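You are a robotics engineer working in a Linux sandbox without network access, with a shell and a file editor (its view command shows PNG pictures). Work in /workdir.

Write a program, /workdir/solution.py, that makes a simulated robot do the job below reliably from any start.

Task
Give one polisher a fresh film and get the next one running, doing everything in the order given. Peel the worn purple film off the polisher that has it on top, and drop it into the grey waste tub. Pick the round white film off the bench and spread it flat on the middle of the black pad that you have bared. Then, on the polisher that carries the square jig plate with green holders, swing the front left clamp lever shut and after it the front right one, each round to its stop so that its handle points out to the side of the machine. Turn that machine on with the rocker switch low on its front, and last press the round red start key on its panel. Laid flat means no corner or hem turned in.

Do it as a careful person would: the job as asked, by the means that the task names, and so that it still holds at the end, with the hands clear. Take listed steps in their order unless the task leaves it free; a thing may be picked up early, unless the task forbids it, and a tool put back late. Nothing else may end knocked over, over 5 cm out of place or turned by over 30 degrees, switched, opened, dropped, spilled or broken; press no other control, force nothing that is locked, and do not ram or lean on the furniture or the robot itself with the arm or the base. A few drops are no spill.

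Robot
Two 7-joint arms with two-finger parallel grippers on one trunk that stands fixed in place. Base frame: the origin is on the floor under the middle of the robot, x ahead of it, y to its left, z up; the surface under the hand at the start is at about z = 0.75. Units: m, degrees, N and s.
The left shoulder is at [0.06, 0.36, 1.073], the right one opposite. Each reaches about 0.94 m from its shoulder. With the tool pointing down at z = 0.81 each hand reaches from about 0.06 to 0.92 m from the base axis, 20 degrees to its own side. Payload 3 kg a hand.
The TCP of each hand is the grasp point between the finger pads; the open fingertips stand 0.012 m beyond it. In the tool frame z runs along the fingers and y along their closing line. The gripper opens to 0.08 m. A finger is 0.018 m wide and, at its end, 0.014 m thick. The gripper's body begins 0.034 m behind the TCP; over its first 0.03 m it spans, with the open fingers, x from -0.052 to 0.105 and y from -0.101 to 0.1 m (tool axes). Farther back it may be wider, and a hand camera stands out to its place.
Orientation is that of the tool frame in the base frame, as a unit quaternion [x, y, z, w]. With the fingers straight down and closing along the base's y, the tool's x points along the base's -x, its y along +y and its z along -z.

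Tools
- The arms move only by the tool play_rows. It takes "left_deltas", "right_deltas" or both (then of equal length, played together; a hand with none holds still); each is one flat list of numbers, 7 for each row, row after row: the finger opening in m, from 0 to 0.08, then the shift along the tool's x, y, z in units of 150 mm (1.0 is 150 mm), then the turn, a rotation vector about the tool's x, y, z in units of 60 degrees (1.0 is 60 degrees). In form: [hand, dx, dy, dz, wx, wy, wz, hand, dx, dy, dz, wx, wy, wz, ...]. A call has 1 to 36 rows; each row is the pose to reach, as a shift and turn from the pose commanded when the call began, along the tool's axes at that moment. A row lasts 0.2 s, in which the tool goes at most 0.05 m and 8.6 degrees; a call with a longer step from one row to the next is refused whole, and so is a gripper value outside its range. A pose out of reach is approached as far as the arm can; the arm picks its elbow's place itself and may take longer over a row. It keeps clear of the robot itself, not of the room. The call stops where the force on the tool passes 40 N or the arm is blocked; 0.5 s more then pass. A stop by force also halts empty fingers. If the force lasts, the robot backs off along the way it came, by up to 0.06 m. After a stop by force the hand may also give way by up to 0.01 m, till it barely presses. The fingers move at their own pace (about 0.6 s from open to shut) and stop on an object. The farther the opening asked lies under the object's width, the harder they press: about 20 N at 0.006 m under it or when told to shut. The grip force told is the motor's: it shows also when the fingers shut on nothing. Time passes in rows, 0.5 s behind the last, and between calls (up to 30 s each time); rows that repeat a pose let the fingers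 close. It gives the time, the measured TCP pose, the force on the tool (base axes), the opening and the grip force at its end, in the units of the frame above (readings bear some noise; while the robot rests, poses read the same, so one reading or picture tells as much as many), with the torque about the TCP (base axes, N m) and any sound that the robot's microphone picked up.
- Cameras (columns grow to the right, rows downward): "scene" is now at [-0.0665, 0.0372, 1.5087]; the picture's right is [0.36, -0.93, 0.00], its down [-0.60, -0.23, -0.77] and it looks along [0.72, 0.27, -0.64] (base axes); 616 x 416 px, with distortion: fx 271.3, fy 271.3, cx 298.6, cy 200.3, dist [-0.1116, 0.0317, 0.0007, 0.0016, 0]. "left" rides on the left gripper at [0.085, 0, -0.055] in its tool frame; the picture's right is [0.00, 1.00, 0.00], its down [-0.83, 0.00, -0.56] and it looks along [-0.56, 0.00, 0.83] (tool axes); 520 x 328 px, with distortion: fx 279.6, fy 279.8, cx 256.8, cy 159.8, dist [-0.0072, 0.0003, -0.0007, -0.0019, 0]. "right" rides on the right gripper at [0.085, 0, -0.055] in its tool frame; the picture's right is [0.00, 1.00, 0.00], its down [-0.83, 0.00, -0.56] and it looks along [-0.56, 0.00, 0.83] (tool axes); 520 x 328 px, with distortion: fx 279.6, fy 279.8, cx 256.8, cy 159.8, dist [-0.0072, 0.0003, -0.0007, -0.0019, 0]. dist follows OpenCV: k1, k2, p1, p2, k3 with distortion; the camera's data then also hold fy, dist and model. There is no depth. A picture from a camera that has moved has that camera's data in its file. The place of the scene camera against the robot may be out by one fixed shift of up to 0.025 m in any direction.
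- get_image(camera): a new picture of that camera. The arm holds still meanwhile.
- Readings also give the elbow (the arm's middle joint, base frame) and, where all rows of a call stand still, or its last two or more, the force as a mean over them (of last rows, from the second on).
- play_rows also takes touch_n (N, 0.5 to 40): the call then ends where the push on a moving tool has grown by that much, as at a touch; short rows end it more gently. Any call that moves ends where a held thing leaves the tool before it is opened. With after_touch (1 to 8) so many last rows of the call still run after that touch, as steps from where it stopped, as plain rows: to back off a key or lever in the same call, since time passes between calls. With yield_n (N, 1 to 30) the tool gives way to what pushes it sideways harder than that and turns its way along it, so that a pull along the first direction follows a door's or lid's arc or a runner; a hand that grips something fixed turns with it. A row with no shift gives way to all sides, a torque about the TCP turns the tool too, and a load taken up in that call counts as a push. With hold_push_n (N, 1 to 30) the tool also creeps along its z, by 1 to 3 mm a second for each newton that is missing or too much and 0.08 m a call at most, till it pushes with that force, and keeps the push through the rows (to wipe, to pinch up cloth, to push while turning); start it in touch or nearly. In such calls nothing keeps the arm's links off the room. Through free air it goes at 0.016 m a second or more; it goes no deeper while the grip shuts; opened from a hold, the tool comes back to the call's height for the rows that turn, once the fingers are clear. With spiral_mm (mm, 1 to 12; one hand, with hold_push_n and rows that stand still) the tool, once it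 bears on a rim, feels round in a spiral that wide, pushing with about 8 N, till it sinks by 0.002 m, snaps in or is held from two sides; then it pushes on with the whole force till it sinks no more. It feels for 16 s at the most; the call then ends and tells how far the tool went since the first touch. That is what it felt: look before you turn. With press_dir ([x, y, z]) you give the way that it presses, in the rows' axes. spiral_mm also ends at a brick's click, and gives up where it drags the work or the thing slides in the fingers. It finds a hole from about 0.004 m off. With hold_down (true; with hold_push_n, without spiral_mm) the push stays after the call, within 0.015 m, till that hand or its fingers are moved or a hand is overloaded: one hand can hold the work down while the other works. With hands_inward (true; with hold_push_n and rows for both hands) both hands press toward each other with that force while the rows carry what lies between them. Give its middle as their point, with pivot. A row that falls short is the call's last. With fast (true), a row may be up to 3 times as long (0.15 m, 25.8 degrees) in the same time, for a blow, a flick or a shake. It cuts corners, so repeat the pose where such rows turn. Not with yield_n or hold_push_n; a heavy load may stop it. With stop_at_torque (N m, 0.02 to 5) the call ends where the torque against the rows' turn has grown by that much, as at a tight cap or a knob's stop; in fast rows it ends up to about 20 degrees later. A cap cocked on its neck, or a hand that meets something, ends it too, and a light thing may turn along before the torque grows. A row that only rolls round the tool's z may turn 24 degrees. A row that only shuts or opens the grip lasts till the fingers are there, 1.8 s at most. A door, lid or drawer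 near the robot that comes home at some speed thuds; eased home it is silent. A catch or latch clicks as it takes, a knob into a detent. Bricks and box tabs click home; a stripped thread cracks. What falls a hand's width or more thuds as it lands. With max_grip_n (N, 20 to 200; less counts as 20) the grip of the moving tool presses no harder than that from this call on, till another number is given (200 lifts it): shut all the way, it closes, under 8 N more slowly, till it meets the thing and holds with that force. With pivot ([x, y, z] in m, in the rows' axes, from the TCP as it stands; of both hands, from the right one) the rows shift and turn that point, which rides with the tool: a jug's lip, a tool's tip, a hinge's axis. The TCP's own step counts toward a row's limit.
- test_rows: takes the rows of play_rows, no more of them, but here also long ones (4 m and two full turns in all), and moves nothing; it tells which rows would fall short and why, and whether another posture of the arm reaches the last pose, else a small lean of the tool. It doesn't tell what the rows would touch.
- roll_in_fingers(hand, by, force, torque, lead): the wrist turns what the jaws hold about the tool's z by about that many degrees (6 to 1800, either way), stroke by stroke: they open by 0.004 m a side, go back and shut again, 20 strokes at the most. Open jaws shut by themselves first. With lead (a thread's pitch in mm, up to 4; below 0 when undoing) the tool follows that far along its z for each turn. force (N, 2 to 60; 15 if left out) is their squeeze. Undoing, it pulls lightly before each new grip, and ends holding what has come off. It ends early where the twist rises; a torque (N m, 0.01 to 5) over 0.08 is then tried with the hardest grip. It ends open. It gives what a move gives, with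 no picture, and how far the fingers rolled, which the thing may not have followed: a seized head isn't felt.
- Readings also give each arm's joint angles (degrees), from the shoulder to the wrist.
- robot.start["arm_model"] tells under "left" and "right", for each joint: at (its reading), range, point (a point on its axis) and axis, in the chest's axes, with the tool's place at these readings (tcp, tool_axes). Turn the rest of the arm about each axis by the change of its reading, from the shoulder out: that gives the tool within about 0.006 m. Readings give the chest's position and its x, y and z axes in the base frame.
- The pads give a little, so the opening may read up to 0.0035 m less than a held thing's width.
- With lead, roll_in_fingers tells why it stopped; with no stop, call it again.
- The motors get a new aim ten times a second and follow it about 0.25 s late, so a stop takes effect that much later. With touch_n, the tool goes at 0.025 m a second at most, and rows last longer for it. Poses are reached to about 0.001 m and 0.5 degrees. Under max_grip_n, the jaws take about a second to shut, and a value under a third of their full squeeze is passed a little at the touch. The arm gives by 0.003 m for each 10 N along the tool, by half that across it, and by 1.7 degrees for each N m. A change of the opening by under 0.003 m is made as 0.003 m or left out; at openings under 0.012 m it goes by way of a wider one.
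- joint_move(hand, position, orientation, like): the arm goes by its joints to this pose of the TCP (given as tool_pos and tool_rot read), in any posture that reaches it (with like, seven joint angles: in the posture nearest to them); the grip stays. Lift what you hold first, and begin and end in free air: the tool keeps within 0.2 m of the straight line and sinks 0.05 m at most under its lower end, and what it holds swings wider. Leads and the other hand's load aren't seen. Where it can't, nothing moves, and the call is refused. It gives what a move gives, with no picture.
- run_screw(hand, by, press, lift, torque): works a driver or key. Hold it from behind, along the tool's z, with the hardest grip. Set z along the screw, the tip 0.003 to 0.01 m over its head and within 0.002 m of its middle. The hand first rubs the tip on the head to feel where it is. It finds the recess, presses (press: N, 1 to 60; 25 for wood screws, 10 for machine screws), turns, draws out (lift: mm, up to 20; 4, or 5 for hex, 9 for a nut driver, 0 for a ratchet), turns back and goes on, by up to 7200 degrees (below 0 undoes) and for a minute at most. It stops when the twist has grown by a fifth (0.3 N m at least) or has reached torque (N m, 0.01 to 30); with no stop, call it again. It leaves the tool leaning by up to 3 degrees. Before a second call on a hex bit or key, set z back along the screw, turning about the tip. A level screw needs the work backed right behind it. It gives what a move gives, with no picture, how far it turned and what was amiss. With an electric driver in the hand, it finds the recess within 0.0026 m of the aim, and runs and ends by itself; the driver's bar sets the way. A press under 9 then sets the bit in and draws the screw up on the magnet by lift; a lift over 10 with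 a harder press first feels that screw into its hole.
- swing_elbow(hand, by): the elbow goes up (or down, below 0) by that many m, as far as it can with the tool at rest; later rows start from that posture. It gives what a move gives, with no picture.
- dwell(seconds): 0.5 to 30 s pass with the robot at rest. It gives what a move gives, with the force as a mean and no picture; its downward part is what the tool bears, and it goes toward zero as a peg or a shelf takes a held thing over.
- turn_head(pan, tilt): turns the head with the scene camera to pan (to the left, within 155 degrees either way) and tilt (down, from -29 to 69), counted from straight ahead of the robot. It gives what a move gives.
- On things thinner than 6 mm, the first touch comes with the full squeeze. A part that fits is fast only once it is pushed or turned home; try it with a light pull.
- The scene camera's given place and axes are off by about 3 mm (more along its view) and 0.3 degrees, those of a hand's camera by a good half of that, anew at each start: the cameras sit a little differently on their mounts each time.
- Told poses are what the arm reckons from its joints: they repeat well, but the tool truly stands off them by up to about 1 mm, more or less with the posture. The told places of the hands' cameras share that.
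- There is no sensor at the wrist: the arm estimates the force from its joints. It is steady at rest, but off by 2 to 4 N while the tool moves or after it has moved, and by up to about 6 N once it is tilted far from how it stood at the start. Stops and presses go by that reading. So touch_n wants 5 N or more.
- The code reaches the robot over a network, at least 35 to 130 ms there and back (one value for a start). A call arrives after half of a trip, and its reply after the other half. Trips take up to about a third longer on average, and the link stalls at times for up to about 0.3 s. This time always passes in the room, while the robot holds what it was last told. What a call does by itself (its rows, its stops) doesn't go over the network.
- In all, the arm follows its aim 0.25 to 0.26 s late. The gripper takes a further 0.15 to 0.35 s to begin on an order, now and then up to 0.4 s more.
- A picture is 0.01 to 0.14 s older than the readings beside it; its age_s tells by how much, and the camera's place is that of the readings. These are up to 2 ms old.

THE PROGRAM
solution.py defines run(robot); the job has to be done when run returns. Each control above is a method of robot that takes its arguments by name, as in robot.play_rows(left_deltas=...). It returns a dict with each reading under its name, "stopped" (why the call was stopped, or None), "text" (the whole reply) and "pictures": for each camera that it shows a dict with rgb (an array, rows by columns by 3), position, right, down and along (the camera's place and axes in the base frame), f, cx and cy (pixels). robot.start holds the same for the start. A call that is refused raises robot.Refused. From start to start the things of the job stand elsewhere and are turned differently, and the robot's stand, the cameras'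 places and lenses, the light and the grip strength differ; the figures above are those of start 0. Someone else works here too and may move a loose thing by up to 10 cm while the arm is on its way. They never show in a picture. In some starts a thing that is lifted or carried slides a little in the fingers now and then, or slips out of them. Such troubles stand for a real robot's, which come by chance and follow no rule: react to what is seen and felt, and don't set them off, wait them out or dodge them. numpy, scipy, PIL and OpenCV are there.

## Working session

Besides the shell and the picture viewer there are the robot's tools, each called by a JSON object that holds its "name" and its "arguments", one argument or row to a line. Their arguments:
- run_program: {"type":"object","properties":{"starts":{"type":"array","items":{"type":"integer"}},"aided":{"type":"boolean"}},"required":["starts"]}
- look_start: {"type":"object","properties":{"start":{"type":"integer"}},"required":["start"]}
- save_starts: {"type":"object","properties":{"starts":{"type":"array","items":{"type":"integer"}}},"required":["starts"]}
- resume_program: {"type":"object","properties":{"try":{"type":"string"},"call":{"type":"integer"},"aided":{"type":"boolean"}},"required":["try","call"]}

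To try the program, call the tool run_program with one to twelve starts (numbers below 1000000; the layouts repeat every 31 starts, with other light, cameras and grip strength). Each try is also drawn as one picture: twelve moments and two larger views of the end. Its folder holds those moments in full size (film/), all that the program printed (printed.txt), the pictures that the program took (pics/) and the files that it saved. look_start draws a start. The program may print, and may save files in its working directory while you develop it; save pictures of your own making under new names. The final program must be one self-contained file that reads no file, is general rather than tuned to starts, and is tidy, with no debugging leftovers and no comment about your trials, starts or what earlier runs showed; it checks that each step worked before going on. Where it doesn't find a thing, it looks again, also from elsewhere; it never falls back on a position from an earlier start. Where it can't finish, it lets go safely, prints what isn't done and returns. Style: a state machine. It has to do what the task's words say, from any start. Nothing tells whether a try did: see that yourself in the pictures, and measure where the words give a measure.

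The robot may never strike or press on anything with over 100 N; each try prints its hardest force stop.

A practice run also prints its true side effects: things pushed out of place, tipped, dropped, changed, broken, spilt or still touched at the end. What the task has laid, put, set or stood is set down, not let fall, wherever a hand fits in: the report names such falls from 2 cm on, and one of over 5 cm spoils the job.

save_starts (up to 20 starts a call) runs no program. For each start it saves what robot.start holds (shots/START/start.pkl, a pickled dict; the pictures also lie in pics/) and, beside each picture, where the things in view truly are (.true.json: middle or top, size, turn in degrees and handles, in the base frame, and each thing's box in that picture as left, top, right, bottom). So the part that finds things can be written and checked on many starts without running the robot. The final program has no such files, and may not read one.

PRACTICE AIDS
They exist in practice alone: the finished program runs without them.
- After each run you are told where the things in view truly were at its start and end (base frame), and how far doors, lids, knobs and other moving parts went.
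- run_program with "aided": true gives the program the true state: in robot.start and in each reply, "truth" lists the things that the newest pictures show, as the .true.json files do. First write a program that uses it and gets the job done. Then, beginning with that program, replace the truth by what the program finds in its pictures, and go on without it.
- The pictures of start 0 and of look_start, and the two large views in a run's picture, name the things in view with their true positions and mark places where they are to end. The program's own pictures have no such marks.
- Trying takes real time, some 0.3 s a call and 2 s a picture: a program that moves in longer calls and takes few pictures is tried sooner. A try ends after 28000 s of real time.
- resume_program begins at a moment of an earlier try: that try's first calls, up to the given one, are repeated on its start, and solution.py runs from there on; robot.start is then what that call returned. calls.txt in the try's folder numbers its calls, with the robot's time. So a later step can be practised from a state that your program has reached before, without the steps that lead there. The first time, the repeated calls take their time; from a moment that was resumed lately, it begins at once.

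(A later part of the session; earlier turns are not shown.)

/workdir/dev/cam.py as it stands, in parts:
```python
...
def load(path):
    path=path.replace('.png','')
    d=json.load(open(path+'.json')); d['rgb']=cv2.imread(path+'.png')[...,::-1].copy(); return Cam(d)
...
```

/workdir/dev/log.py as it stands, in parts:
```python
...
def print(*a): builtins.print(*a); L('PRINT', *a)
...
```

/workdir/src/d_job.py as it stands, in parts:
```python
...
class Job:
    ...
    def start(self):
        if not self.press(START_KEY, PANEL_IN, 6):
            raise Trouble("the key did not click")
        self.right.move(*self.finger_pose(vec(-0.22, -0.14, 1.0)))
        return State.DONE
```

```bash
cd /workdir && cat src/c_arm.py src/d_job.py src/e_run.py
```

```text
# ---------------------------------------------------------------- moving

DOWN = np.diag([-1.0, 1.0, -1.0])
OPEN = 0.08
TIP_LENGTH = 0.0132
LEFT_SHOULDER = vec(0.06, 0.36, 0)
HAND_BODY = np.vstack([
    grid([-0.033, 0.033], span(0.102, 0.017), [-0.034, -0.07, -0.11]),
    grid([-0.052], [-0.03, 0.03], [-0.05, -0.11]),
    grid([0.06, 0.105], [-0.03, 0.03], [-0.045, -0.1]),
])

Box = collections.namedtuple("Box", "place low high")


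class Trouble(Exception):
    """A step went wrong; the text says how."""


def clearance(boxes, position, rotation):
    """The least distance between the body of a hand at this pose and any of the boxes."""
    points = position + HAND_BODY @ rotation.T
    least = np.inf
    for box in boxes:
        local = to_local(box.place, points)
        beyond = np.maximum(box.low - local, local - box.high)
        distances = np.linalg.norm(np.maximum(beyond, 0), axis=1) + np.minimum(beyond.max(axis=1), 0)
        least = min(least, distances.min())
    return least


def shoulder_distance(point):
    return np.linalg.norm((point - LEFT_SHOULDER)[:2])


def reaching_down(point, yaw, upright_beyond):
    """The left tool pointing down, with the wrist leaning outward where the shoulder is near."""
    distance = shoulder_distance(point)
    lean = np.radians(np.clip((upright_beyond - distance) * 220, 0, 25))
    axis = np.cross(UP, point - LEFT_SHOULDER) / distance
    return Rotation.from_rotvec(lean * axis).as_matrix() @ turn("z", yaw) @ DOWN


class Arm:
    """One arm with its gripper and its camera."""

    def __init__(self, robot, side):
        self.robot, self.side, self.grip = robot, side, OPEN
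        self.note(robot.start)

    def note(self, reply):
        self.position = np.array(reply[self.side + "_tool_pos"], float)
        self.rotation = Rotation.from_quat(reply[self.side + "_tool_rot"]).as_matrix()
        self.gap = reply[self.side + "_finger_gap"]
        return reply

    def look(self):
        return View(self.robot.get_image(camera=self.side)["pictures"][self.side])

    def play(self, poses, **options):
        deltas = []
        for position, rotation in poses:
            shift = self.rotation.T @ (position - self.position) / 0.15
            twist = Rotation.from_matrix(self.rotation.T @ rotation).as_rotvec(degrees=True) / 60
            deltas += [float(value) for value in (self.grip, *shift, *twist)]
        return self.note(self.robot.play_rows(**{self.side + "_deltas": deltas}, **options))

    def follow(self, poses, step=0.04, **options):
        """Go through these poses in straight lines, until something stops the arm."""
        rows = [(self.position, self.rotation)]
        for position, rotation in poses:
            start, facing = rows[-1]
            twist = Rotation.from_matrix(facing.T @ rotation).as_rotvec()
            count = int(max(np.linalg.norm(position - start) / step, np.degrees(np.linalg.norm(twist)) / 7)) + 1
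            for share in np.arange(1, count + 1) / count:
                rows.append((start + share * (position - start), facing @ Rotation.from_rotvec(share * twist).as_matrix()))
        rows.append(rows[-1])
        for first in range(1, len(rows), 36):
            reply = self.play(rows[first:first + 36], **options)
            if reply["stopped"]:
                break
        return reply

    def move(self, position, rotation=None, step=0.04, slack=0.004, **options):
        """Go straight to a pose through free air, and make sure of having got there."""
        rotation = self.rotation if rotation is None else rotation
        for _ in range(3):
            stopped = self.follow([(position, rotation)], step, **options)["stopped"]
            if stopped and "left the tool" not in stopped:
                raise Trouble(f"the {self.side} hand met something on its way")
            tilt = np.degrees(Rotation.from_matrix(self.rotation.T @ rotation).magnitude())
            if np.linalg.norm(self.position - position) < slack and tilt < 600 * slack:
                return
        raise Trouble(f"the {self.side} hand cannot reach {np.round(position, 3)}")

    def shift(self, offset, grip=None, rows=1):
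        """Shift the commanded pose, so that a push that is on the tool stays on it."""
        self.grip = self.grip if grip is None else grip
        shares = np.arange(1, rows + 1) / rows
        reply = self.play([(self.position + share * np.asarray(offset), self.rotation) for share in shares])
        if reply["stopped"] and "left the tool" not in reply["stopped"]:
            raise Trouble(f"the {self.side} hand pressed too hard")

        self.shift(np.zeros(3), opening)

    def bear_on(self, point, depth):
        """Set the fingertips on the level surface at point, and aim them this far under it."""
        rotation, contact = self.rotation, point + TIP_LENGTH * UP
        self.move(contact + 0.004 * UP, step=0.01)
        aim = self.position[2]
        for _ in range(8):
            self.shift(-0.002 * UP, rows=2)
            aim -= 0.002
            if self.position[2] - aim > 0.001:
                self.shift((self.position[2] - aim - depth) * UP)
                return
        raise Trouble("the fingertips found nothing to bear on")


# ---------------------------------------------------------------- the job

LANE_X = -0.228
HIGH_Z = 1.135
LOW_Z = 0.93
RIGHT_REST = vec(0.45, -0.4, 1.25)
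PAD_MIDDLE = vec(0.007, 0.003, PAD_Z)

Lever = collections.namedtuple("Lever", "pivot open shut")
LEFT_LEVER = Lever(vec(-0.094, 0.094, 1.056), 225.0, 110.0)
RIGHT_LEVER = Lever(vec(-0.094, -0.094, 1.056), 163.5, 278.5)
ROCKER = vec(FRONT_X, -0.089, 0.786)
START_KEY = vec(-0.151, -0.056, 0.87)
PANEL_IN = vec(0.905, 0, -0.426)
DISPLAYS = np.array([vec(-0.151, -0.001, 0.87) + vec(0, across, 0) + up * PANEL_UP
                     for across, up in grid(span(0.054, 0.001), np.arange(0.029, 0.049, 0.001))])
FILM_FACE = np.array([point for point in grid(span(0.05, 0.01), span(0.05, 0.01), [0]) if np.linalg.norm(point) < 0.051])
AHEAD_OF_FINGERS = grid(np.linspace(0.016, 0.024, 5), span(0.006, 0.002), [0.005])
FRESH_DEPTHS = (0.003, 0.002)


class State(enum.Enum):
    SURVEY = "find the two polishers"
    FIND_WORN = "find the purple film"
    PEEL = "peel the purple film off"
    DUMP = "drop the purple film into the tub"
    FIND_FRESH = "find the white film"
    PICK = "pick the white film up"
    LAY = "lay the white film on the pad"
    CENTRE = "spread the white film on the middle of the pad"
    LEFT_LEVER = "shut the front left lever"
    RIGHT_LEVER = "shut the front right lever"
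    SWITCH_ON = "turn the jig polisher on"
    START = "press its start key"
    DONE = "nothing"


class Job:
    """Each state has a method of its name that does the step, checks it and returns the next state."""

    MOST_VISITS = 6
    AFTER_TROUBLE = {State.PEEL: State.FIND_WORN, State.DUMP: State.FIND_WORN, State.PICK: State.FIND_FRESH,
                     State.LAY: State.FIND_FRESH, State.CENTRE: State.FIND_FRESH}

    def __init__(self, robot):
        self.robot = robot
        self.left, self.right = Arm(robot, "left"), Arm(robot, "right")
        self.visits = collections.Counter()
        self.first = self.second = self.tub = self.seat = self.film = None

    def run(self, state=State.SURVEY):
        while state is not State.DONE:
            self.visits[state] += 1
            if self.visits[state] > self.MOST_VISITS:
                self.give_up(state)
                return
            try:
                state = getattr(self, state.name.lower())()
            except (Trouble, self.robot.Refused) as trouble:
                print(f"Could not {state.value}: {trouble}.")
                state = self.AFTER_TROUBLE.get(state, state)
        print("The job is done.")

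    def give_up(self, state):
        steps = list(State)
        print("Not done: " + "; ".join(step.value for step in steps[steps.index(state):-1]) + ".")

    # -- ways and views

    def go(self, arm, machine, target, rotation, step=0.04):
        """Take a hand to a pose above the polisher or before it, by the free lane in front of it."""
        here, there = to_local(machine, arm.position), to_local(machine, target)
        over_here, over_there = here[0] > -0.2 and here[2] > 1.0, there[0] > -0.2 and there[2] > 1.0
        stops = []
        if here[2] < (HIGH_Z if over_here else LOW_Z) - 0.02:
            stops.append(vec(here[0], here[1], HIGH_Z) if over_here else vec(LANE_X, here[1], LOW_Z))
        if over_here != over_there:
            stops.append(vec(LANE_X, (here if over_here else there)[1], HIGH_Z))
        for stop in stops:
            point = to_base(machine, stop)
            arm.move(point, reaching_down(point, machine[3], 0.33), step, slack=0.015)
        arm.move(target, rotation, step)

    def view_pad(self):
        above = to_base(self.first, PAD_MIDDLE + vec(-0.03, 0, 0.125))
        self.go(self.left, self.first, above, turn("z", self.first[3]) @ DOWN)
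        return self.left.look()

    def view_bench(self, across, height=1.12):
        above = to_base(self.first, vec(LANE_X, across, height))
        self.go(self.left, self.first, above, turn("z", self.first[3]) @ turn("y", 20) @ DOWN)
        return self.left.look()

    def measure_polisher(self, arm, place, height, lean):
        """The place of a polisher, from the outline of its panel."""
        for back, across in ((0, 0), (0.03, -0.05), (0.03, 0.05)):
            above = to_base(place, vec(LANE_X - 0.01 - back, across, height))
            self.go(arm, place, above, turn("z", place[3]) @ turn("y", lean) @ DOWN)
            view = arm.look()
            near = place + grid(span(0.06, 0.005), span(0.06, 0.005), [0], span(25, 5))
            found, match = view.fit(view.brightness, PANEL, near, 0.005)
            if match > 0.75:
                return found
        raise Trouble("the panel of the polisher is not in sight")

    def find_tub(self):
        """Look until nearly the whole rim of the tub shows; the view is from its side, past a held film."""
        across = -0.15 if self.tub is None else to_local(self.first, self.tub[:3])[1] + 0.13
        for aside in (0.13, -0.13, 0.2, 0):
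            view = self.view_bench(across)
            near = grid(-0.3 + span(0.072, 0.006), across + span(0.33, 0.006), [TUB_RIM_Z], np.arange(0, 180, 7.5))
            near[:, :3] = to_base(self.first, near[:, :3])
            place, match = view.fit(view.rims, TUB, near, 0.006)
            if match > 0.66:
                self.tub = place
                return view
            across = np.clip(to_local(self.first, place[:3])[1] + aside, -0.5, 0.1)
        raise Trouble("the tub is not in sight")

    def obstacles(self):
        """The tub, all that stands behind the polishers' front line, and the polishers' tops."""
        return [Box(self.tub, np.append(-TUB_HALF, -0.1), np.append(TUB_HALF, 0)),
                Box(self.first, vec(FRONT_X, -2, 0), vec(1, 2, 0.92)),
                Box(self.first, vec(FRONT_X + 0.02, -2, 0), vec(1, 2, 1.075))]

    # -- states

    def survey(self):
        worn = jig = None
        for pan in (None, 10, 35, -15):
            if pan is None:
                picture = self.robot.start["pictures"]["scene"]
            else:
                self.robot.turn_head(pan=pan, tilt=38)
                picture = self.robot.get_image(camera="scene")["pictures"]["scene"]
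            view = View(picture)
            films = [middle for middle, area, width in view.patches(view.purple, PAD_Z) if 0.006 < area < 0.03]
            jigs = [middle for middle, area, width in view.patches(view.green, JIG_Z, 9) if area > 0.003 and width < 0.16]
            worn, jig = films[0] if films else worn, jigs[0] if jigs else jig
            if worn is not None and jig is not None:
                break
        else:
            raise Trouble("the purple film or the green holders are not in sight")
        self.right.move(RIGHT_REST, DOWN)
        self.second = vec(jig[0], jig[1], 0, 0)
        self.first = self.measure_polisher(self.left, vec(worn[0], worn[1], 0, 0) - vec(0.02, 0.01, 0, 0), 1.13, 10)
        return State.FIND_WORN

    def find_worn(self):
        if self.holds_worn():
            return State.DUMP
        self.left.grip = OPEN
        view = self.view_pad()
        if self.seat is None:
            middle = to_base(self.first, PAD_MIDDLE)
            film = self.see_film(view, middle, (0.008, 0.008))
            self.seat = film if film is not None and np.linalg.norm(film - middle) < 0.012 else middle
        for film, area, _ in view.patches(view.purple, PAD_Z):
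            if area > 0.003 and np.linalg.norm(film - self.seat) < 0.06:
                self.film = self.seat + np.clip(film - self.seat, -0.025, 0.025)
                return State.PEEL
        if self.worn_in_tub(self.find_tub()):
            return State.FIND_FRESH
        for across in (0.0, -0.25):
            view = self.view_bench(across)
            for film, area, _ in view.patches(view.purple, BENCH_Z):
                if area > 0.003 and to_local(self.first, film)[0] < FRONT_X:
                    self.film = film
                    return State.PEEL
        raise Trouble("the purple film is not in sight")

    def peel(self):
        if not self.stand_over_film():
            return State.FIND_WORN
        self.left.bear_on(self.film, 0.005)
        self.left.set_grip(0.04)
        self.left.set_grip(0.0)
        self.left.shift(0.01 * UP, rows=2)
        self.left.move(self.film + 0.12 * UP, step=0.015, slack=0.015)
        return State.DUMP if self.holds_worn() else State.FIND_WORN

    def holds_worn(self):
        if self.left.gap > 0.02:
            return False
        view = self.left.look()
        return view.sample(view.purple, self.left.position + AHEAD_OF_FINGERS @ self.left.rotation.T).mean() > 0.3

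    def drop_pose(self):
        """Low over the middle of the tub, with the fold of the film along its length."""
        length = (self.tub[3] - self.first[3] + 90) % 180 - 90
        options = [(height, yaw) for height in (0.86, 0.88, 0.9, 0.94) for yaw in sorted(span(90, 5), key=abs)
                   if abs((yaw - length + 90) % 180 - 90) <= 35]
        for height, yaw in options:
            position = vec(self.tub[0], self.tub[1], height)
            rotation = reaching_down(position, self.first[3] + yaw, 0.37)
            if clearance(self.obstacles(), position, rotation) > 0.012:
                return position, rotation
        raise Trouble("there is no room for the hand over the tub")

    def dump(self):
        self.find_tub()
        position, rotation = self.drop_pose()
        self.left.move(position + 0.15 * UP, rotation, slack=0.015)
        if not self.holds_worn():
            return State.FIND_WORN
        self.left.move(position, rotation, step=0.025)
        self.left.set_grip(OPEN)
        self.left.move(position + 0.15 * UP, rotation, slack=0.015)
        return State.FIND_FRESH if self.worn_in_tub(self.find_tub()) else State.FIND_WORN

    def worn_in_tub(self, view):
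        points = grid(span(0.16, 0.004), span(0.16, 0.004), [0])
        purple = np.nan_to_num(view.sample(view.purple, to_base(self.tub, points))) > 0.5
        inside = (np.abs(points[:, :2]) < TUB_HALF + 0.003).all(axis=1)
        return purple[inside].sum() > 100 and purple[~inside].sum() < 20

    def see_film(self, view, middle, half):
        near = np.append(middle, 0) + grid(span(half[0], 0.008), span(half[1], 0.008), [0], [0])
        place, match = view.fit(view.paleness, FILM, near, 0.008)
        return place[:3] if match > 0.55 else None

    def find_fresh(self):
        self.left.grip = OPEN
        for across in (-0.08, 0.08, -0.25):
            view = self.view_bench(across, 1.08)
            film = self.see_film(view, to_base(self.first, vec(-0.29, across, BENCH_Z)), (0.11, 0.3))
            if film is not None:
                self.film = film
                return State.PICK
        raise Trouble("the white film is not in sight")

    def fits(self, point):
        rotation = turn("z", self.first[3]) @ DOWN
        return clearance(self.obstacles(), point + TIP_LENGTH * UP, rotation)

    def come_down(self, point):
        """Bring the left hand upright to just above a point of the bench."""
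        rotation = turn("z", self.first[3]) @ DOWN
        above = vec(point[0], point[1], LOW_Z - 0.03)
        self.left.move(above, reaching_down(above, self.first[3], 0.33), slack=0.015)
        self.left.move(point + 0.05 * UP, rotation, step=0.02)

    def make_room(self):
        """Slide the film along the bench to the nearest place where the hand fits over it."""
        slides = sorted(grid(span(0.1, 0.01), span(0.12, 0.01), [0]), key=np.linalg.norm)
        slide = next((slide for slide in slides if self.fits(self.film + slide) > 0.018), None)
        if slide is None:
            raise Trouble("there is no room for the hand near the film")
        spots = self.film + FILM_FACE[np.linalg.norm(FILM_FACE, axis=1) < 0.045]
        spot = max(spots, key=lambda spot: min(self.fits(spot), self.fits(spot + slide), 0.02) - 0.1 * np.linalg.norm(spot - self.film))
        self.left.grip = 0.01
        self.come_down(spot)
        self.slide(spot, slide)

    def slide(self, spot, offset):
        self.left.bear_on(spot, 0.003)
        self.left.shift(offset, rows=int(np.linalg.norm(offset) / 0.004) + 2)
        self.left.shift(0.03 * UP, rows=4)

    def stand_over_film(self):
        """Bring the open left hand just above the film; False where that had to be slid clear first."""
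        if self.film[2] > TUB_RIM_Z:
            self.left.move(self.film + 0.05 * UP)
        elif self.fits(self.film) > 0.01:
            self.come_down(self.film)
        else:
            self.make_room()
            return False
        return True

    def pick(self):
        if not self.stand_over_film():
            return State.FIND_FRESH
        film = self.see_film(self.left.look(), self.film, (0.024, 0.024))
        if film is None or self.fits(film) < 0.005:
            return State.FIND_FRESH
        self.left.bear_on(film, FRESH_DEPTHS[0])
        self.left.set_grip(0.068)
        self.left.shift((FRESH_DEPTHS[0] - FRESH_DEPTHS[1]) * UP, 0.056)
        self.left.set_grip(0.043)
        self.left.shift((FRESH_DEPTHS[1] + 0.004) * UP, 0.032)
        self.left.move(film + 0.08 * UP, step=0.01)
        self.left.look()
        return State.LAY

    def lay(self):
        self.go(self.left, self.first, vec(self.seat[0], self.seat[1], HIGH_Z), turn("z", self.first[3]) @ DOWN, 0.025)
        self.left.look()
        self.left.move(self.seat + 0.047 * UP, step=0.012)
        self.left.set_grip(0.05)
        self.left.set_grip(OPEN)
        return State.CENTRE

    def centre(self):
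        film = self.see_film(self.view_pad(), self.seat, (0.056, 0.056))
        if film is None:
            return State.FIND_FRESH
        if np.linalg.norm(film - self.seat) > 0.003:
            spot = (film + self.seat) / 2
            self.left.grip = 0.06
            self.left.move(spot + 0.05 * UP)
            self.slide(spot, self.seat - film)
            return State.CENTRE
        self.left.grip = OPEN
        self.go(self.left, self.first, to_base(self.first, vec(LANE_X, 0.05, 1.2)), DOWN)
        return State.LEFT_LEVER

    def lever_pose(self, lever, angle, gap=0.0, lift=0.0):
        """The shut fingers beside the handle of a lever at this angle, this gap short of touching it."""
        yaw = np.clip(angle - 180, -25, 60)
        along = turn("z", angle) @ vec(1, 0, 0)
        onward = np.sign(lever.shut - lever.open) * np.cross(UP, along)
        thickness = 0.009 + np.abs(onward @ turn("z", yaw)) @ vec(0.009, 0.015, 0)
        point = lever.pivot + 0.042 * along - (thickness + gap) * onward + lift * UP
        return to_base(self.second, point), turn("z", self.second[3] + yaw) @ DOWN

    def shut(self, lever):
        """Push a lever round until the fingers feel its stop, and check that this is where it should be."""
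        way = np.sign(lever.shut - lever.open)
        self.right.grip = 0.0
        self.go(self.right, self.second, *self.lever_pose(lever, lever.open, 0.009, 0.07))
        self.right.move(*self.lever_pose(lever, lever.open, 0.009), step=0.015, touch_n=12)
        reply = self.right.follow([self.lever_pose(lever, angle) for angle in np.linspace(lever.open, lever.shut - 15 * way, 13)])
        if not reply["stopped"]:
            reply = self.right.follow([self.lever_pose(lever, lever.shut + past * way) for past in span(15, 5)], touch_n=10)
        pasts = span(40, 1)
        past = pasts[np.argmin([np.linalg.norm(self.lever_pose(lever, lever.shut + past * way)[0] - self.right.position) for past in pasts])]
        self.right.move(*self.lever_pose(lever, lever.shut + past * way, 0.007), step=0.01)
        self.right.move(self.right.position + 0.07 * UP, step=0.02)
        self.past = past, reply["stopped"], "click" in reply["text"]
        if not reply["stopped"] or abs(past) > 9:
            raise Trouble("the lever did not come to its stop")

    def left_lever(self):
        self.second = self.measure_polisher(self.right, self.second, 1.08, 0)
        self.shut(LEFT_LEVER)
        return State.RIGHT_LEVER

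    def right_lever(self):
        self.shut(RIGHT_LEVER)
        return State.SWITCH_ON

    def finger_pose(self, point, yaw=20):
        """The pose that has the leading corner of the left finger at this point of the jig polisher."""
        rotation = turn("z", self.second[3] + yaw) @ turn("y", -35) @ DOWN
        return to_base(self.second, point) - rotation @ vec(-0.009, 0.042, 0.012), rotation

    def press(self, point, way, force):
        """Press with one finger until it feels this force; says whether something clicked."""
        self.right.move(*self.finger_pose(point - 0.02 * way), step=0.02)
        reply = self.right.follow([self.finger_pose(point + 0.012 * way)], 0.004, touch_n=force)
        self.right.move(*self.finger_pose(point - 0.03 * way), step=0.02)
        return "click" in reply["text"]

    def switch_on(self):
        self.right.grip = OPEN
        self.right.move(to_base(self.second, vec(LANE_X, -0.2, HIGH_Z)), turn("z", self.second[3] - 10) @ DOWN)
        self.right.move(*self.finger_pose(vec(-0.22, -0.16, 0.93), -10))
        self.right.move(*self.finger_pose(vec(-0.22, -0.1, 0.88)))
        self.press(ROCKER, vec(1, 0, 0), 8)
        self.right.move(*self.finger_pose(START_KEY + vec(-0.07, 0, 0.05)))
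        view = self.right.look()
        self.lit = np.nanmean(view.sample(view.red, to_base(self.second, DISPLAYS)))
        if not self.lit > 0.03:
            raise Trouble("the displays stay dark")
        return State.START

    def start(self):
        if not self.press(START_KEY, PANEL_IN, 6):
            raise Trouble("the key did not click")
        self.right.move(*self.finger_pose(vec(-0.22, -0.14, 1.0)))
        return State.DONE


def run(robot):
    Job(robot).run()
```

```bash
cd /workdir && cat dev/log.py; cat dev/x1.py
```

```text
# ---- development wrapper
import builtins
_log = open('log.txt', 'w')
def L(*a): builtins.print(*a, file=_log, flush=True)
def print(*a): builtins.print(*a); L('PRINT', *a)
np.set_printoptions(precision=4, suppress=True, linewidth=220)
TR = {}
class Spy:
    def __init__(s, robot): s.r = robot; s.n = 0; s.Refused = robot.Refused; s.start = robot.start; s.take(robot.start); s.verbose = True
    def take(s, rep):
        if 'clock' in rep: s.last = rep
        if rep.get('truth'): TR['now'] = rep['truth']
        for t in rep.get('truth') or []: TR.setdefault('first', {}).setdefault((t['name'], round(t.get('centre', t.get('top'))[2], 1), round(t.get('centre', t.get('top'))[1] / 0.5 - 0.4)), t)
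    def __getattr__(s, name):
        def call(**kw):
            rep = getattr(s.r, name)(**kw); s.n += 1; s.take(rep)
            if name == 'play_rows' and s.verbose:
                h = 'left' if 'left_deltas' in kw else 'right'
                heard = rep['text'][rep['text'].find('heard'):][:30].split('\n')[0] if 'heard' in rep['text'] else ''
                L('  %3d %s n%-2d' % (s.n, h[0], len(kw[h + '_deltas']) // 7), rep[h + '_tool_pos'], 'F', rep[h + '_ft_force'], 'g', rep[h + '_finger_gap'], 'q', [int(x) for x in rep[h + '_joint angles']],
                  'SHORT' if any('out of reach' in k for k in rep) else '', ('STOP ' + rep['stopped'][:70]) if rep['stopped'] else '', heard, films(rep, h))
            elif name == 'get_image': L('  %3d image' % s.n, kw['camera'])
            return rep
        return call
def films(rep, h):
    c = [t for t in rep.get('truth') or [] if t['name'] == 'polishing film']
    if not c or h != 'left': return ''
    t = min(c, key=lambda t: np.linalg.norm(np.array(t['centre']) - rep['left_tool_pos']))
    return 'film %s top %.3f c %s o %.2f' % (t['centre'], t['top_z'], [round((x[2] - t['centre'][2]) * 1e3) for x in t['own_corners']], t['lies_open'])
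_fit = View.fit
def fit(self, layer, outline, places, spacing):
    p, m = _fit(self, layer, outline, places, spacing)
    kind = 'FILM' if outline is FILM else 'TUB' if outline is TUB else 'PANEL'
    name = {'FILM': 'polishing film', 'TUB': 'waste water tub', 'PANEL': 'start key'}[kind]
    c = [t for t in TR.get('now', []) if t['name'] == name]; err = ''
    if c:
        q = to_base(p, vec(-0.151, -0.0545, 0.87)) if kind == 'PANEL' else p[:3]
        t = min(c, key=lambda t: np.linalg.norm(np.array(t['centre']) - q))
        if np.linalg.norm(q - t['centre']) < 0.3: err = 'err %s' % ((q - t['centre'])[:2] * 1e3).round(1) + (' yaw %.1f' % ((p[3] - t['yaw'] + 90) % 180 - 90) if kind == 'TUB' else '')
    L('  FIT', kind, p, 'match %.2f' % m, err)
    return p, m
View.fit = fit
def _wrap(name):
    f = getattr(Job, name)
    def g(self):
        L('STATE', name, 't=%.0f' % self.robot.last['clock']); r = f(self)
        for k in ('past', 'lit'):
            if hasattr(self, k): L('  INFO', k, getattr(self, k)); delattr(self, k)
        return r
    setattr(Job, name, g)
for _s in State:
    if hasattr(Job, _s.name.lower()): _wrap(_s.name.lower())
def run(robot):
    Job(Spy(robot)).run()
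def brief(job, near):
    c = [t for t in TR['now'] if t['name'] == 'polishing film']
    t = min(c, key=lambda t: np.linalg.norm(np.array(t['centre']) - near)); oc = np.array(t['own_corners'])
    return 'top%3.0f c%s' % ((t['top_z'] - near[2]) * 1e3, str(((oc[:, 2] - near[2]) * 1e3).round().astype(int).tolist()).replace(' ', '')), np.array(t['centre'])
def step(arm, dz, grip=None):
    arm.grip = arm.grip if grip is None else grip
    r = arm.play([(arm.position + dz * UP, arm.rotation)] * 3)
    return r['left_mean force'][2] if 'left_mean force' in r else r['left_ft_force'][2], r['left_ft_force'][2], r['stopped']
def run(robot):
    spy = Spy(robot); spy.verbose = False; job = Job(spy); job.survey(); job.find_tub(); a = job.left
    sid = round(job.first[0] * 20)
    for k, F in enumerate({11: (5, 3, 7, 5), 13: (4, 6, 8, 4), 14: (6, 4, 8, 6), 16: (5, 7, 3, 5)}.get(sid, (5, 7, 4))):
        job.find_fresh(); job.come_down(job.film); film = job.see_film(a.look(), job.film, (0.024, 0.024))
        a.move(film + (TIP_LENGTH + 0.0025) * UP, step=0.01); free = step(a, -0.0005)[0]; s = 'F%d free %.1f:' % (F, free)
        for n in range(25):
            m, i, st = step(a, -0.0003); s += ' %.1f/%.0f' % (m - free, i - free)
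            if m - free > F - 0.7 or st: break
        s += ' z%.1f' % ((a.position[2] - 0.75) * 1e3)
        for g in (0.068, 0.056, 0.043):
            m, i, st = step(a, 0, g); s += ' | g%.0f %.1f %s %s' % (a.gap * 1e3, m - free, brief(job, film)[0], (st or '')[28:60])
        a.shift(0.0045 * UP, 0.032); s += ' | z%.1f %s' % ((a.position[2] - 0.75) * 1e3, brief(job, film)[0])
        a.move(film + 0.08 * UP, step=0.01); s += ' UP ' + brief(job, film)[0]
        a.move(film + 0.047 * UP, step=0.012); a.set_grip(0.05); a.set_grip(OPEN); s += ' LAID ' + brief(job, film)[0]
        L('X', s)
    job.view_bench(0.05, 1.15)
    spy.verbose = True; r = job.right
    job.second = job.measure_polisher(r, job.second, 1.08, 0)
    r.move(vec(0.42, -0.42, 1.2), DOWN)
    for n in range(3):
        rep = r.note(spy.swing_elbow(hand='right', by=-0.3)); L('SWING', rep['right_joint angles'], rep['right_elbow'], rep['text'][:200].replace('\n', ' '))
    try:
        r.move(*job.finger_pose(vec(-0.24, -0.18, 0.95), 20)); r.move(*job.finger_pose(vec(-0.22, -0.1, 0.88))); r.move(*job.finger_pose(ROCKER - vec(0.02, 0, 0)))
    except Trouble as e: L('TROUBLE', e)
```

```bash
cd /workdir && for s in 5 7 12 22; do echo == $s; grep -E "^X|SWING|TROUBLE| r n" runs/018_start$s/log.txt | cut -c1-520; done
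```

```text
== 5
X F4 free 0.0: 0.0/-0 0.6/1 0.6/1 0.6/1 1.2/1 1.2/1 1.2/1 2.3/6 3.0/2 3.0/3 4.0/4 z13.1 | g66 4.1 top 20 c[1,0,0,0]  | g55 4.3 top 28 c[7,0,0,0]  | g42 4.6 top 39 c[11,1,1,0]  | z16.3 top 52 c[21,1,16,5] UP top 99 c[40,67,72,61] LAID top 18 c[1,7,2,0]
X F6 free -0.4: -0.1/-0 -0.1/-0 -0.1/0 -1.2/-1 -1.2/-1 -1.2/-1 0.7/-1 0.3/5 0.4/1 3.9/1 0.2/0 z13.4 | g67 0.3 top 29 c[2,3,0,0]  | g56 -0.4 top 38 c[4,1,1,1]  | g42 -0.0 top 43 c[6,0,4,0]  | z18.2 top 51 c[7,1,15,5] UP top124 c[39,40,90,84] LAID top 17 c[1,6,2,1]
X F8 free -0.5: -0.8/-1 -0.8/-1 -0.8/-1 -0.6/-1 -0.6/-1 -0.5/-1 -0.5/-1 -0.5/-0 -0.4/-1 -0.4/-0 3.3/14 3.5/1 4.0/-0 2.9/-1 6.9/23 7.8/23 z13.3 | g69 8.2 top 18 c[0,6,1,0] : the force on the tool passed i | g55 1.2 top 20 c[0,0,0,0]  | g42 2.4 top 33 c[1,0,0,0]  | z17.5 top 48 c[3,0,14,2] UP top124 c[31,38,89,85] LAID top 15 c[0,5,2,0]
X F4 free -0.8: 0.1/0 0.0/0 0.0/0 0.6/1 0.6/1 0.6/1 1.5/1 1.4/1 1.4/2 3.8/1 z13.3 | g66 4.1 top 22 c[0,0,0,0]  | g56 4.2 top 28 c[0,0,0,0]  | g43 3.5 top 32 c[7,0,1,0]  | z17.0 top 42 c[1,5,7,0] UP top108 c[47,67,76,66] LAID top 15 c[1,11,3,0]
  121 r n11 [0.4484, -0.0593, 1.0789] F [1.4, -1.0, 0.4] g 0.08 q [17, -10, 19, 128, 4, 61, 34]    
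  123 r n11 [0.4212, -0.4201, 1.2001] F [0.7, 1.7, -0.1] g 0.08 q [2, -35, -9, 132, -5, 82, -4]    
SWING [107.7, -98.6, -35.7, 123.4, -61.2, 138.8, 60.0] [0.2041, -0.6529, 1.0919] clock: 174.6 left_tool_pos: [0.4245, 0.4664, 1.15] left_tool_rot: [0.003, 0.985, -0.002, -0.171] left_ft_force: [-1.6, 0.7, -0.6] left_ft_torque: [-0.05, -0.06, 0.04] left_finger_gap: 0.08 left_grippe
SWING [107.6, -98.5, -35.7, 123.4, -61.2, 138.8, 59.9] [0.2029, -0.6531, 1.0921] clock: 175.5 left_tool_pos: [0.4245, 0.4661, 1.15] left_tool_rot: [0.003, 0.985, -0.002, -0.171] left_ft_force: [-1.7, 0.7, -0.7] left_ft_torque: [-0.07, -0.07, 0.07] left_finger_gap: 0.08 left_grippe
SWING [107.6, -98.5, -35.7, 123.4, -61.1, 138.8, 59.9] [0.2029, -0.6531, 1.0921] clock: 176.4 left_tool_pos: [0.4245, 0.4661, 1.15] left_tool_rot: [0.003, 0.985, -0.002, -0.171] left_ft_force: [-1.8, 0.6, -0.6] left_ft_torque: [-0.04, -0.07, 0.03] left_finger_gap: 0.08 left_grippe
  127 r n8  [0.4155, -0.3036, 0.9776] F [1.2, 2.2, 2.4] g 0.08 q [36, -38, -49, 173, -68, 12, 33] SHORT   
  128 r n2  [0.4157, -0.3038, 0.9778] F [2.8, 0.9, 1.1] g 0.08 q [36, -38, -49, 173, -68, 12, 33] SHORT   
  129 r n2  [0.4157, -0.3038, 0.9779] F [2.7, 0.8, 1.0] g 0.08 q [36, -38, -49, 173, -68, 12, 33] SHORT   
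TROUBLE the right hand cannot reach [ 0.416 -0.293  0.955]
== 7
X F6 free 0.7: -0.6/-1 -0.6/-1 -0.6/-1 -0.5/-0 -0.5/-0 -0.5/-1 -0.5/-1 0.4/0 0.4/0 0.5/1 3.1/5 5.8/12 z13.2 | g68 6.4 top 10 c[0,0,0,0]  | g55 6.4 top 20 c[0,0,0,0]  | g42 7.2 top 26 c[0,1,0,1]  | z15.7 top 32 c[0,0,0,0] UP top 94 c[68,57,55,49] LAID top  5 c[1,1,0,3]
X F4 free 0.6: -0.0/0 0.0/0 -0.3/-0 -0.3/-0 -0.2/-0 0.3/0 0.2/0 0.2/0 0.2/0 2.5/1 2.6/4 2.6/2 5.6/9 z13.1 | g67 6.7 top 28 c[19,19,0,0]  | g54 6.7 top 40 c[26,27,0,0]  | g41 7.3 top 46 c[24,30,0,0]  | z15.9 top 49 c[20,32,0,0] UP top122 c[53,56,93,79] LAID top  7 c[2,2,0,2]
X F8 free 1.0: 0.1/0 0.1/0 0.1/0 0.3/0 0.3/0 0.4/0 1.9/1 1.7/2 1.7/2 3.2/3 3.2/3 6.1/6 6.1/6 6.1/6 6.1/6 9.0/9 z13.2 | g67 8.4 top 32 c[30,0,2,0]  | g54 8.0 top 33 c[29,0,6,0]  | g42 7.8 top 37 c[29,0,6,0]  | z14.6 top 45 c[27,0,15,0] UP top124 c[59,52,102,71] LAID top  7 c[2,5,0,1]
X F6 free 1.5: -0.5/-1 -0.5/-1 -0.5/-1 -0.5/-1 -1.1/-1 -1.1/-1 1.6/2 1.8/2 2.4/2 2.4/2 4.6/5 4.6/5 4.6/5 7.6/8 z13.2 | g66 7.5 top 36 c[25,13,3,0]  | g56 6.9 top 40 c[28,15,3,0]  | g41 6.2 top 40 c[27,16,4,0]  | z15.3 top 48 c[24,11,19,0] UP top125 c[60,53,103,71] LAID top 11 c[2,9,0,1]
  128 r n10 [0.4922, -0.1274, 1.0795] F [0.1, 1.3, 2.6] g 0.08 q [9, -10, 17, 128, 3, 61, 25]    
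  130 r n10 [0.4198, -0.4196, 1.2013] F [0.4, 0.9, -0.2] g 0.08 q [-1, -35, -6, 133, -3, 82, -5]    
SWING [105.3, -97.1, -36.8, 123.8, -60.1, 136.7, 58.9] [0.1931, -0.657, 1.1] clock: 180.5 left_tool_pos: [0.4766, 0.4215, 1.1498] left_tool_rot: [0.001, 0.985, -0.001, -0.173] left_ft_force: [1.5, -0.2, 0.6] left_ft_torque: [-0.02, 0.18, -0.11] left_finger_gap: 0.08 left_gripp
SWING [107.7, -98.6, -35.5, 123.4, -60.8, 139.0, 60.2] [0.2039, -0.653, 1.0922] clock: 181.4 left_tool_pos: [0.4768, 0.4214, 1.1497] left_tool_rot: [0.001, 0.985, -0.001, -0.175] left_ft_force: [1.3, -0.1, 0.8] left_ft_torque: [-0.1, 0.09, -0.08] left_finger_gap: 0.08 left_grippe
SWING [107.7, -98.6, -35.5, 123.4, -60.8, 139.0, 60.2] [0.2039, -0.653, 1.0922] clock: 182.3 left_tool_pos: [0.4768, 0.4214, 1.1497] left_tool_rot: [0.001, 0.985, -0.001, -0.175] left_ft_force: [1.3, 0.0, 0.9] left_ft_torque: [-0.11, 0.09, -0.08] left_finger_gap: 0.08 left_grippe
  134 r n8  [0.4664, -0.3394, 0.9543] F [1.6, 2.0, 0.4] g 0.08 q [59, -37, -78, 161, -94, 12, 46]    
  135 r n4  [0.488, -0.2599, 0.8842] F [1.1, 1.4, -1.0] g 0.08 q [93, -45, -99, 152, -122, 27, 78]    
  136 r n4  [0.5124, -0.2502, 0.7907] F [0.8, 0.4, -0.7] g 0.08 q [109, -59, -116, 143, -139, 35, 84]    
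== 12
X F5 free 1.9: -0.1/-0 -0.1/0 -0.1/0 -0.7/-1 -0.7/-1 -0.7/-1 0.0/-0 -0.1/-0 -0.1/-0 1.6/2 1.7/2 1.7/2 4.0/4 3.9/4 4.0/4 4.0/4 6.6/7 z13.3 | g68 6.4 top 20 c[12,2,4,0]  | g55 7.0 top 30 c[15,1,6,0]  | g43 6.5 top 33 c[17,1,10,0]  | z15.1 top 40 c[17,1,12,2] UP top 93 c[69,66,71,56] LAID top  9 c[0,9,0,2]
X F7 free 1.1: -0.2/-0 -0.2/-0 -0.2/-0 0.8/1 0.9/1 0.9/1 1.7/2 1.6/2 1.6/2 3.5/4 3.7/4 3.7/4 6.4/7 z13.2 | g67 6.0 top 28 c[6,2,4,0]  | g56 5.4 top 37 c[10,4,4,0]  | g42 5.0 top 41 c[15,8,10,0]  | z15.8 top 44 c[21,4,22,0] UP top106 c[88,67,82,69] LAID top 11 c[0,1,3,0]
X F3 free 2.8: -0.4/-0 -0.4/-1 -0.4/-0 -0.9/-1 -1.0/-1 -1.0/-1 -1.0/-1 0.2/0 0.4/0 1.7/2 1.6/2 1.7/2 4.5/5 z13.0 | g67 3.8 top 28 c[19,0,17,0]  | g54 4.1 top 34 c[23,0,25,1]  | g43 4.0 top 41 c[27,0,31,0]  | z15.6 top 48 c[34,0,30,4] UP top125 c[113,64,56,55] LAID top 31 c[7,11,13,2]
== 22
```

```bash
cd /workdir && cat dev/kin.py && python3 - <<'E'
import pickle,numpy as np
s=pickle.load(open('shots/0/start.pkl','rb'))
for j in s['arm_model']['left']['joints'] if 'joints' in s['arm_model']['left'] else s['arm_model']['left']: print(j)
E
cat dev/truth.py | head -40; grep -E "STATE|FIT|INFO|PRINT" runs/017_start13/log.txt | tail -22; grep -n "film" runs/017_start13/log.txt | tail -22 | cut -c1-220
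```

```text
import numpy as np, pickle
from scipy.spatial.transform import Rotation as Rot
class Arm:
    def __init__(s, start, hand):
        m = start['arm_model'][hand]
        C = np.array(start['chest axes']).T; c = np.array(start['chest position'])
        s.q0 = np.radians(m['at']); s.lim = np.radians(m['range'])
        s.pt = np.array(m['point']) @ C.T + c; s.ax = np.array(m['axis']) @ C.T
        s.ax /= np.linalg.norm(s.ax, axis=1)[:, None]
        s.tcp = C @ np.array(m['tcp']) + c; s.R = Rot.from_matrix(C @ np.array(m['tool_axes']).T).as_matrix()
    def fk(s, q):
        R = np.eye(3); t = np.zeros(3); P = []; A = []
        for i in range(7):
            P.append(R @ s.pt[i] + t); A.append(R @ s.ax[i])
            Ri = Rot.from_rotvec(s.ax[i] * (q[i] - s.q0[i])).as_matrix()
            t = t + R @ (s.pt[i] - Ri @ s.pt[i]); R = R @ Ri
        p = R @ s.tcp + t; P = np.array(P); A = np.array(A)
        J = np.vstack([np.cross(A, p - P).T, A.T])
        return p, R @ s.R, J, P
    def ik(s, p, R, q):
        q = q.copy()
        for it in range(80):
            a, A, J, P = s.fk(q)
            e = np.r_[p - a, 0.3*Rot.from_matrix(R @ A.T).as_rotvec()]
            if np.linalg.norm(e) < 2e-4: return q
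            J = J.copy(); J[3:] *= 0.3
            d = J.T @ np.linalg.solve(J @ J.T + 1e-4 * np.eye(6), e)
            q = np.clip(q + d * min(1, 0.3 / np.abs(d).max()), s.lim[:, 0] + 0.05, s.lim[:, 1] - 0.05)
    def sv(s, q):
        J = s.fk(q)[2].copy(); J[3:] *= 0.3
        return np.linalg.svd(J)[1][-1]
if __name__ == '__main__':
    np.set_printoptions(precision=2, suppress=True, linewidth=200)
    st = pickle.load(open('shots/12/start.pkl', 'rb')); A = Arm(st, 'left')
    for q in ([-3.6, 18.4, -1.2, 157.2, 5.2, 4.3, -9.9], [2.6, 15.6, 0.2, 165.1, 3.8, -0.8, -1.0], [-2.9, 26.5, -1.4, 138.5, 2.4, 14.9, -6.4],[-2.6, 30.1, -2.9, 81.9, 1.6, 67.8, -5.7]):
        p, R, J, P = A.fk(np.radians(q)); print(np.round(p,4).tolist(), 'sv %.3f' % A.sv(np.radians(q)), P[3], P[4])
    DOWN = np.diag([-1., 1, -1]); rng = np.random.default_rng(0)
    for tgt in [(0.29,0.45),(0.34,0.4),(0.39,0.4),(0.44,0.35)]:
        print(tgt); sols = []
        for k in range(250):
            q = A.ik(np.array([*tgt, 0.763]), DOWN, rng.uniform(A.lim[:, 0], A.lim[:, 1]))
            if q is not None and A.fk(q)[3][3][2]>1.0: sols.append(q)
        sols.sort(key=lambda q: A.fk(q)[3][3][1])
        for q in sols[::max(1,len(sols)//9)]:
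            p, R, J, P = A.fk(q); print('  ', np.degrees(q).round(0), 'sv %.3f' % A.sv(q), 'elbow', P[3], 'wrist', P[4])
at
range
point
axis
slides
tcp
tool_axes
import json, glob, numpy as np
def truth(s):
    T={}
    for c in ('scene','left','right'):
        d=json.load(open(f'/workdir/shots/{s}/pics/000_{c}.true.json'))
        for t in (d if isinstance(d,list) else d['things']):
            n=t['name']
            if n=='polishing film': n='purple' if t['centre'][2]>0.9 else 'white'
            T.setdefault(n,t)
    return T
if __name__=='__main__':
    import pickle
    for s in range(31):
        T=truth(s); st=pickle.load(open(f'/workdir/shots/{s}/start.pkl','rb'))
        p=np.array(T['purple']['centre']); w=np.array(T['white']['centre']) if 'white' in T else p*np.nan; t=T.get('waste water tub')
        print(s,'seat',p[:2],'white-seat',(w-p)[:2].round(3),'tub-seat',(np.array(t['centre'])-p)[:2].round(3),'yaw',t['yaw'],'tub',t['centre'][:2],'L',np.round(st['left_tool_pos'],2),'R',np.round(st['right_tool_pos'],2),st['head pan, tilt'])
  FIT FILM [0.4386 0.4465 0.75   0.    ] match 0.99 err [-1.4 -3.5]
STATE pick t=73
STATE find_fresh t=87
  FIT FILM [0.4392 0.4864 0.75   0.    ] match 0.99 err [-1.8 -3.6]
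STATE pick t=90
  FIT FILM [0.4399 0.4873 0.75   0.    ] match 0.99 err [-1.1 -2.7]
STATE lay t=107
STATE centre t=119
  FIT FILM [0.7189 0.476  1.019  0.    ] match 0.89 err [-0.1 -4. ]
STATE centre t=131
  FIT FILM [0.7114 0.4668 1.019  0.    ] match 1.00 err [ 0.4 -3.2]
STATE left_lever t=137
  FIT PANEL [ 0.7108 -0.0198  0.     -0.6547] match 1.00 err [0.2 2.4]
  INFO past (np.int64(3), "stopped in row 7 (right hand): the force on the tool changed by as much as was asked; the commanded pose now lies on the row's line, as far along as the tool got", True)
STATE right_lever t=156
  INFO past (np.int64(4), "stopped in row 7 (right hand): the force on the tool changed by as much as was asked; the commanded pose now lies on the row's line, as far along as the tool got", True)
STATE switch_on t=171
PRINT Could not turn the jig polisher on: the right hand cannot reach [ 0.515 -0.151  0.791].
STATE switch_on t=183
  INFO lit 0.09012133
STATE start t=197
PRINT The job is done.
99:   79 l n1  [0.4401, 0.487, 0.7663] F [0.1, 1.6, -0.5] g 0.0314 q [-14, 19, -2, 153, 7, 7, -23]    film [0.439, 0.492, 0.764] top 0.798 c [9, -12, 2, -14] o 0.65
100:   80 l n8  [0.4396, 0.4876, 0.83] F [0.3, 1.3, -2.1] g 0.0314 q [-11, 6, -6, 156, 2, 17, -20]    film [0.438, 0.494, 0.815] top 0.873 c [-25, -28, 27, 21] o 0.62
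103:   82 l n6  [0.4752, 0.4873, 0.9298] F [0.1, 2.4, -1.4] g 0.0314 q [-10, -5, -6, 148, 0, 36, -16]    film [0.474, 0.494, 0.915] top 0.973 c [-25, -28, 27, 21] o 0.59
104:   83 l n10 [0.4757, 0.4656, 1.1359] F [-1.6, 0.9, -1.2] g 0.0314 q [-9, -23, -4, 133, -1, 70, -12]    film [0.474, 0.472, 1.12] top 1.179 c [-24, -27, 28, 22] o 0.60
105:   84 l n11 [0.7113, 0.4671, 1.1351] F [0.5, 1.1, -1.0] g 0.0314 q [-7, 18, -2, 83, 0, 77, -9]    film [0.71, 0.473, 1.12] top 1.178 c [-25, -28, 27, 21] o 0.60
107:   86 l n7  [0.7109, 0.4666, 1.0661] F [0.7, 0.7, 1.1] g 0.0314 q [-7, 19, -2, 92, 0, 67, -9]    film [0.709, 0.473, 1.052] top 1.107 c [-21, -24, 23, 16] o 0.64
108:   87 l n1  [0.711, 0.4661, 1.0662] F [1.8, 1.9, -0.1] g 0.0506 q [-7, 19, -2, 92, 0, 68, -9]    film [0.719, 0.48, 1.022] top 1.030 c [5, 4, -2, -5] o 1.00
109:   88 l n1  [0.7108, 0.4661, 1.066] F [1.8, 1.9, -0.1] g 0.08 q [-7, 19, -2, 92, 0, 68, -9]    film [0.719, 0.48, 1.022] top 1.030 c [5, 4, -2, -5] o 1.00
111:   89 l n3  [0.7103, 0.4665, 1.1345] F [1.2, 0.5, -0.5] g 0.08 q [-7, 18, -2, 84, 0, 77, -9]    film [0.719, 0.48, 1.022] top 1.030 c [5, 4, -2, -5] o 1.00
112:   90 l n2  [0.68, 0.4675, 1.1442] F [0.7, 1.7, -1.2] g 0.08 q [-7, 12, -2, 91, 0, 75, -10]    film [0.719, 0.48, 1.022] top 1.030 c [5, 4, -2, -5] o 1.00
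115:   92 l n4  [0.7147, 0.4717, 1.0689] F [0.1, 0.8, -0.7] g 0.0602 q [-7, 20, -2, 91, 1, 68, -10]    film [0.719, 0.48, 1.022] top 1.030 c [5, 4, -2, -5] o 1.00
116:   93 l n5  [0.7143, 0.4717, 1.0359] F [-1.0, 2.1, 1.1] g 0.0602 q [-7, 21, -2, 94, 1, 64, -10]    film [0.719, 0.48, 1.022] top 1.030 c [5, 4, -2, -5] o 1.00
117:   94 l n2  [0.7143, 0.4718, 1.0337] F [0.4, 0.4, 0.5] g 0.0602 q [-7, 21, -2, 94, 1, 63, -10]    film [0.718, 0.48, 1.022] top 1.028 c [5, 4, -1, -5] o 1.00
118:   95 l n2  [0.7144, 0.4718, 1.0325] F [0.5, 0.9, 1.0] g 0.0602 q [-7, 21, -2, 94, 1, 63, -10]    film [0.719, 0.48, 1.021] top 1.027 c [4, 5, -2, -4] o 1.00
119:   96 l n2  [0.7142, 0.4718, 1.0318] F [-0.4, 1.5, 3.0] g 0.0602 q [-7, 22, -2, 94, 1, 63, -10]    film [0.719, 0.48, 1.021] top 1.026 c [2, 4, -1, -3] o 1.00
120:   97 l n1  [0.7144, 0.4718, 1.0317] F [-0.6, 1.5, 4.7] g 0.0602 q [-7, 22, -2, 94, 1, 63, -10]    film [0.719, 0.48, 1.021] top 1.025 c [2, 3, -1, -3] o 1.00
121:   98 l n5  [0.7073, 0.4623, 1.0318] F [2.7, 3.2, 3.5] g 0.0602 q [-7, 20, -2, 96, 0, 62, -9]    film [0.712, 0.471, 1.021] top 1.025 c [2, 3, -1, -2] o 1.00
122:   99 l n4  [0.7077, 0.4613, 1.0594] F [0.5, 2.0, -1.7] g 0.0602 q [-7, 19, -2, 94, 0, 66, -9]    film [0.711, 0.47, 1.022] top 1.027 c [5, 2, -2, -3] o 1.00
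124:  100 l n3  [0.7064, 0.4612, 1.1345] F [-0.1, 2.0, -0.1] g 0.0602 q [-6, 17, -2, 85, 0, 76, -9]    film [0.711, 0.47, 1.022] top 1.027 c [5, 2, -2, -3] o 1.00
125:  101 l n2  [0.6796, 0.4679, 1.144] F [0.3, 1.7, -1.1] g 0.0602 q [-7, 12, -2, 91, 0, 76, -10]    film [0.711, 0.47, 1.022] top 1.027 c [5, 2, -2, -3] o 1.00
128:  103 l n7  [0.4752, 0.4671, 1.1346] F [1.0, 2.0, -1.3] g 0.08 q [-9, -23, -4, 133, -2, 69, -12]    film [0.711, 0.47, 1.022] top 1.027 c [5, 2, -2, -3] o 1.00
129:  104 l n4  [0.4745, 0.514, 1.1998] F [-1.6, -0.5, 0.0] g 0.08 q [-11, -21, -7, 122, -3, 79, -17]    film [0.711, 0.47, 1.022] top 1.027 c [5, 2, -2, -3] o 1.00
```

```bash
cd /workdir && ls runs/017_start13 runs/017_start13/film; cat runs/017_start13/printed.txt; python3 - <<'E'
import json,glob
for s in range(31):
    T={}
    f=glob.glob(f'shots/{s}/pics/*scene.true.json')[0]
    t=json.load(open(f)); t=t if isinstance(t,list) else t.get('things',t)
    out=[]
    for x in t:
        c=x.get('centre',x.get('top'))
        if x['name'] in('polishing film','waste water tub','start key'): out.append((x['name'][:5],[round(v,3) for v in c[:2]], round(x.get('yaw',0)) if 'tub' in x['name'] else ''))
    print(s,' '.join(f"{a}{b}{c}" for a,b,c in out if a!='start'))
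E
```

```text
runs/017_start13:
calls.txt
film
film.png
log.txt
pics
printed.txt
solution.py

runs/017_start13/film:
00_0s.png
01_18s.png
02_28s.png
03_47s.png
04_63s.png
05_81s.png
06_92s.png
07_111s.png
08_132s.png
09_161s.png
10_181s.png
11_203s.png
Could not peel the purple film off: the left hand pressed too hard.
Could not turn the jig polisher on: the right hand cannot reach [ 0.515 -0.151  0.791].
The job is done.
0 polis[0.762, 0.419] waste[0.478, 0.047]105 polis[0.49, 0.4]
1 polis[0.762, 0.469] waste[0.455, 0.167]-83 polis[0.49, 0.45]
2 polis[0.612, 0.419] waste[0.309, 0.083]88 polis[0.34, 0.4]
3 polis[0.712, 0.369] waste[0.427, 0.15]-90 polis[0.44, 0.35]
4 polis[0.712, 0.419] waste[0.403, 0.146]-88 polis[0.44, 0.4]
5 polis[0.662, 0.419] waste[0.359, 0.064]3 polis[0.39, 0.4]
6 polis[0.762, 0.419] waste[0.462, -0.021]-72 polis[0.49, 0.4]
7 polis[0.712, 0.369] waste[0.42, 0.086]-10 polis[0.44, 0.35]
8 polis[0.612, 0.419] waste[0.325, 0.145]77 polis[0.34, 0.4]
9 polis[0.712, 0.469] waste[0.421, 0.17]-6 polis[0.44, 0.45]
10 polis[0.762, 0.469] waste[0.475, 0.176]-78 polis[0.49, 0.45]
11 polis[0.712, 0.419] waste[0.413, 0.23]79 polis[0.44, 0.4]
12 polis[0.812, 0.419] waste[0.525, 0.062]-3 polis[0.54, 0.4]
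13 polis[0.712, 0.469] waste[0.426, 0.297]1 polis[0.44, 0.45]
14 polis[0.712, 0.469] waste[0.411, 0.208]-3 polis[0.44, 0.45]
15 polis[0.762, 0.469] waste[0.481, 0.157]-91 polis[0.49, 0.45]
16 polis[0.712, 0.419] waste[0.421, 0.194]93 polis[0.44, 0.4]
17 polis[0.712, 0.469] waste[0.426, 0.205]-172 polis[0.44, 0.45]
18 polis[0.712, 0.419] waste[0.425, 0.137]4 polis[0.44, 0.4]
19 polis[0.762, 0.469] waste[0.469, 0.193]-65 polis[0.49, 0.45]
20 polis[0.712, 0.369] waste[0.42, 0.169]-17 polis[0.44, 0.35]
21 polis[0.662, 0.419] waste[0.369, 0.157]-70 polis[0.39, 0.4]
22 polis[0.562, 0.469] waste[0.265, 0.184]-104 polis[0.29, 0.45]
23 polis[0.762, 0.469] waste[0.461, 0.249]89 polis[0.49, 0.45]
24 polis[0.612, 0.419] waste[0.325, 0.164]-92 polis[0.34, 0.4]
25 polis[0.712, 0.419] waste[0.431, 0.134]-96 polis[0.44, 0.4]
26 polis[0.762, 0.469] waste[0.46, 0.127]87 polis[0.49, 0.45]
27 polis[0.662, 0.469] waste[0.366, 0.163]-74 polis[0.39, 0.45]
28 polis[0.812, 0.419] waste[0.506, 0.198]-92 polis[0.54, 0.4]
29 polis[0.612, 0.419] waste[0.306, 0.154]180 polis[0.34, 0.4]
30 polis[0.762, 0.369] waste[0.468, 0.009]-117 polis[0.49, 0.35]
```

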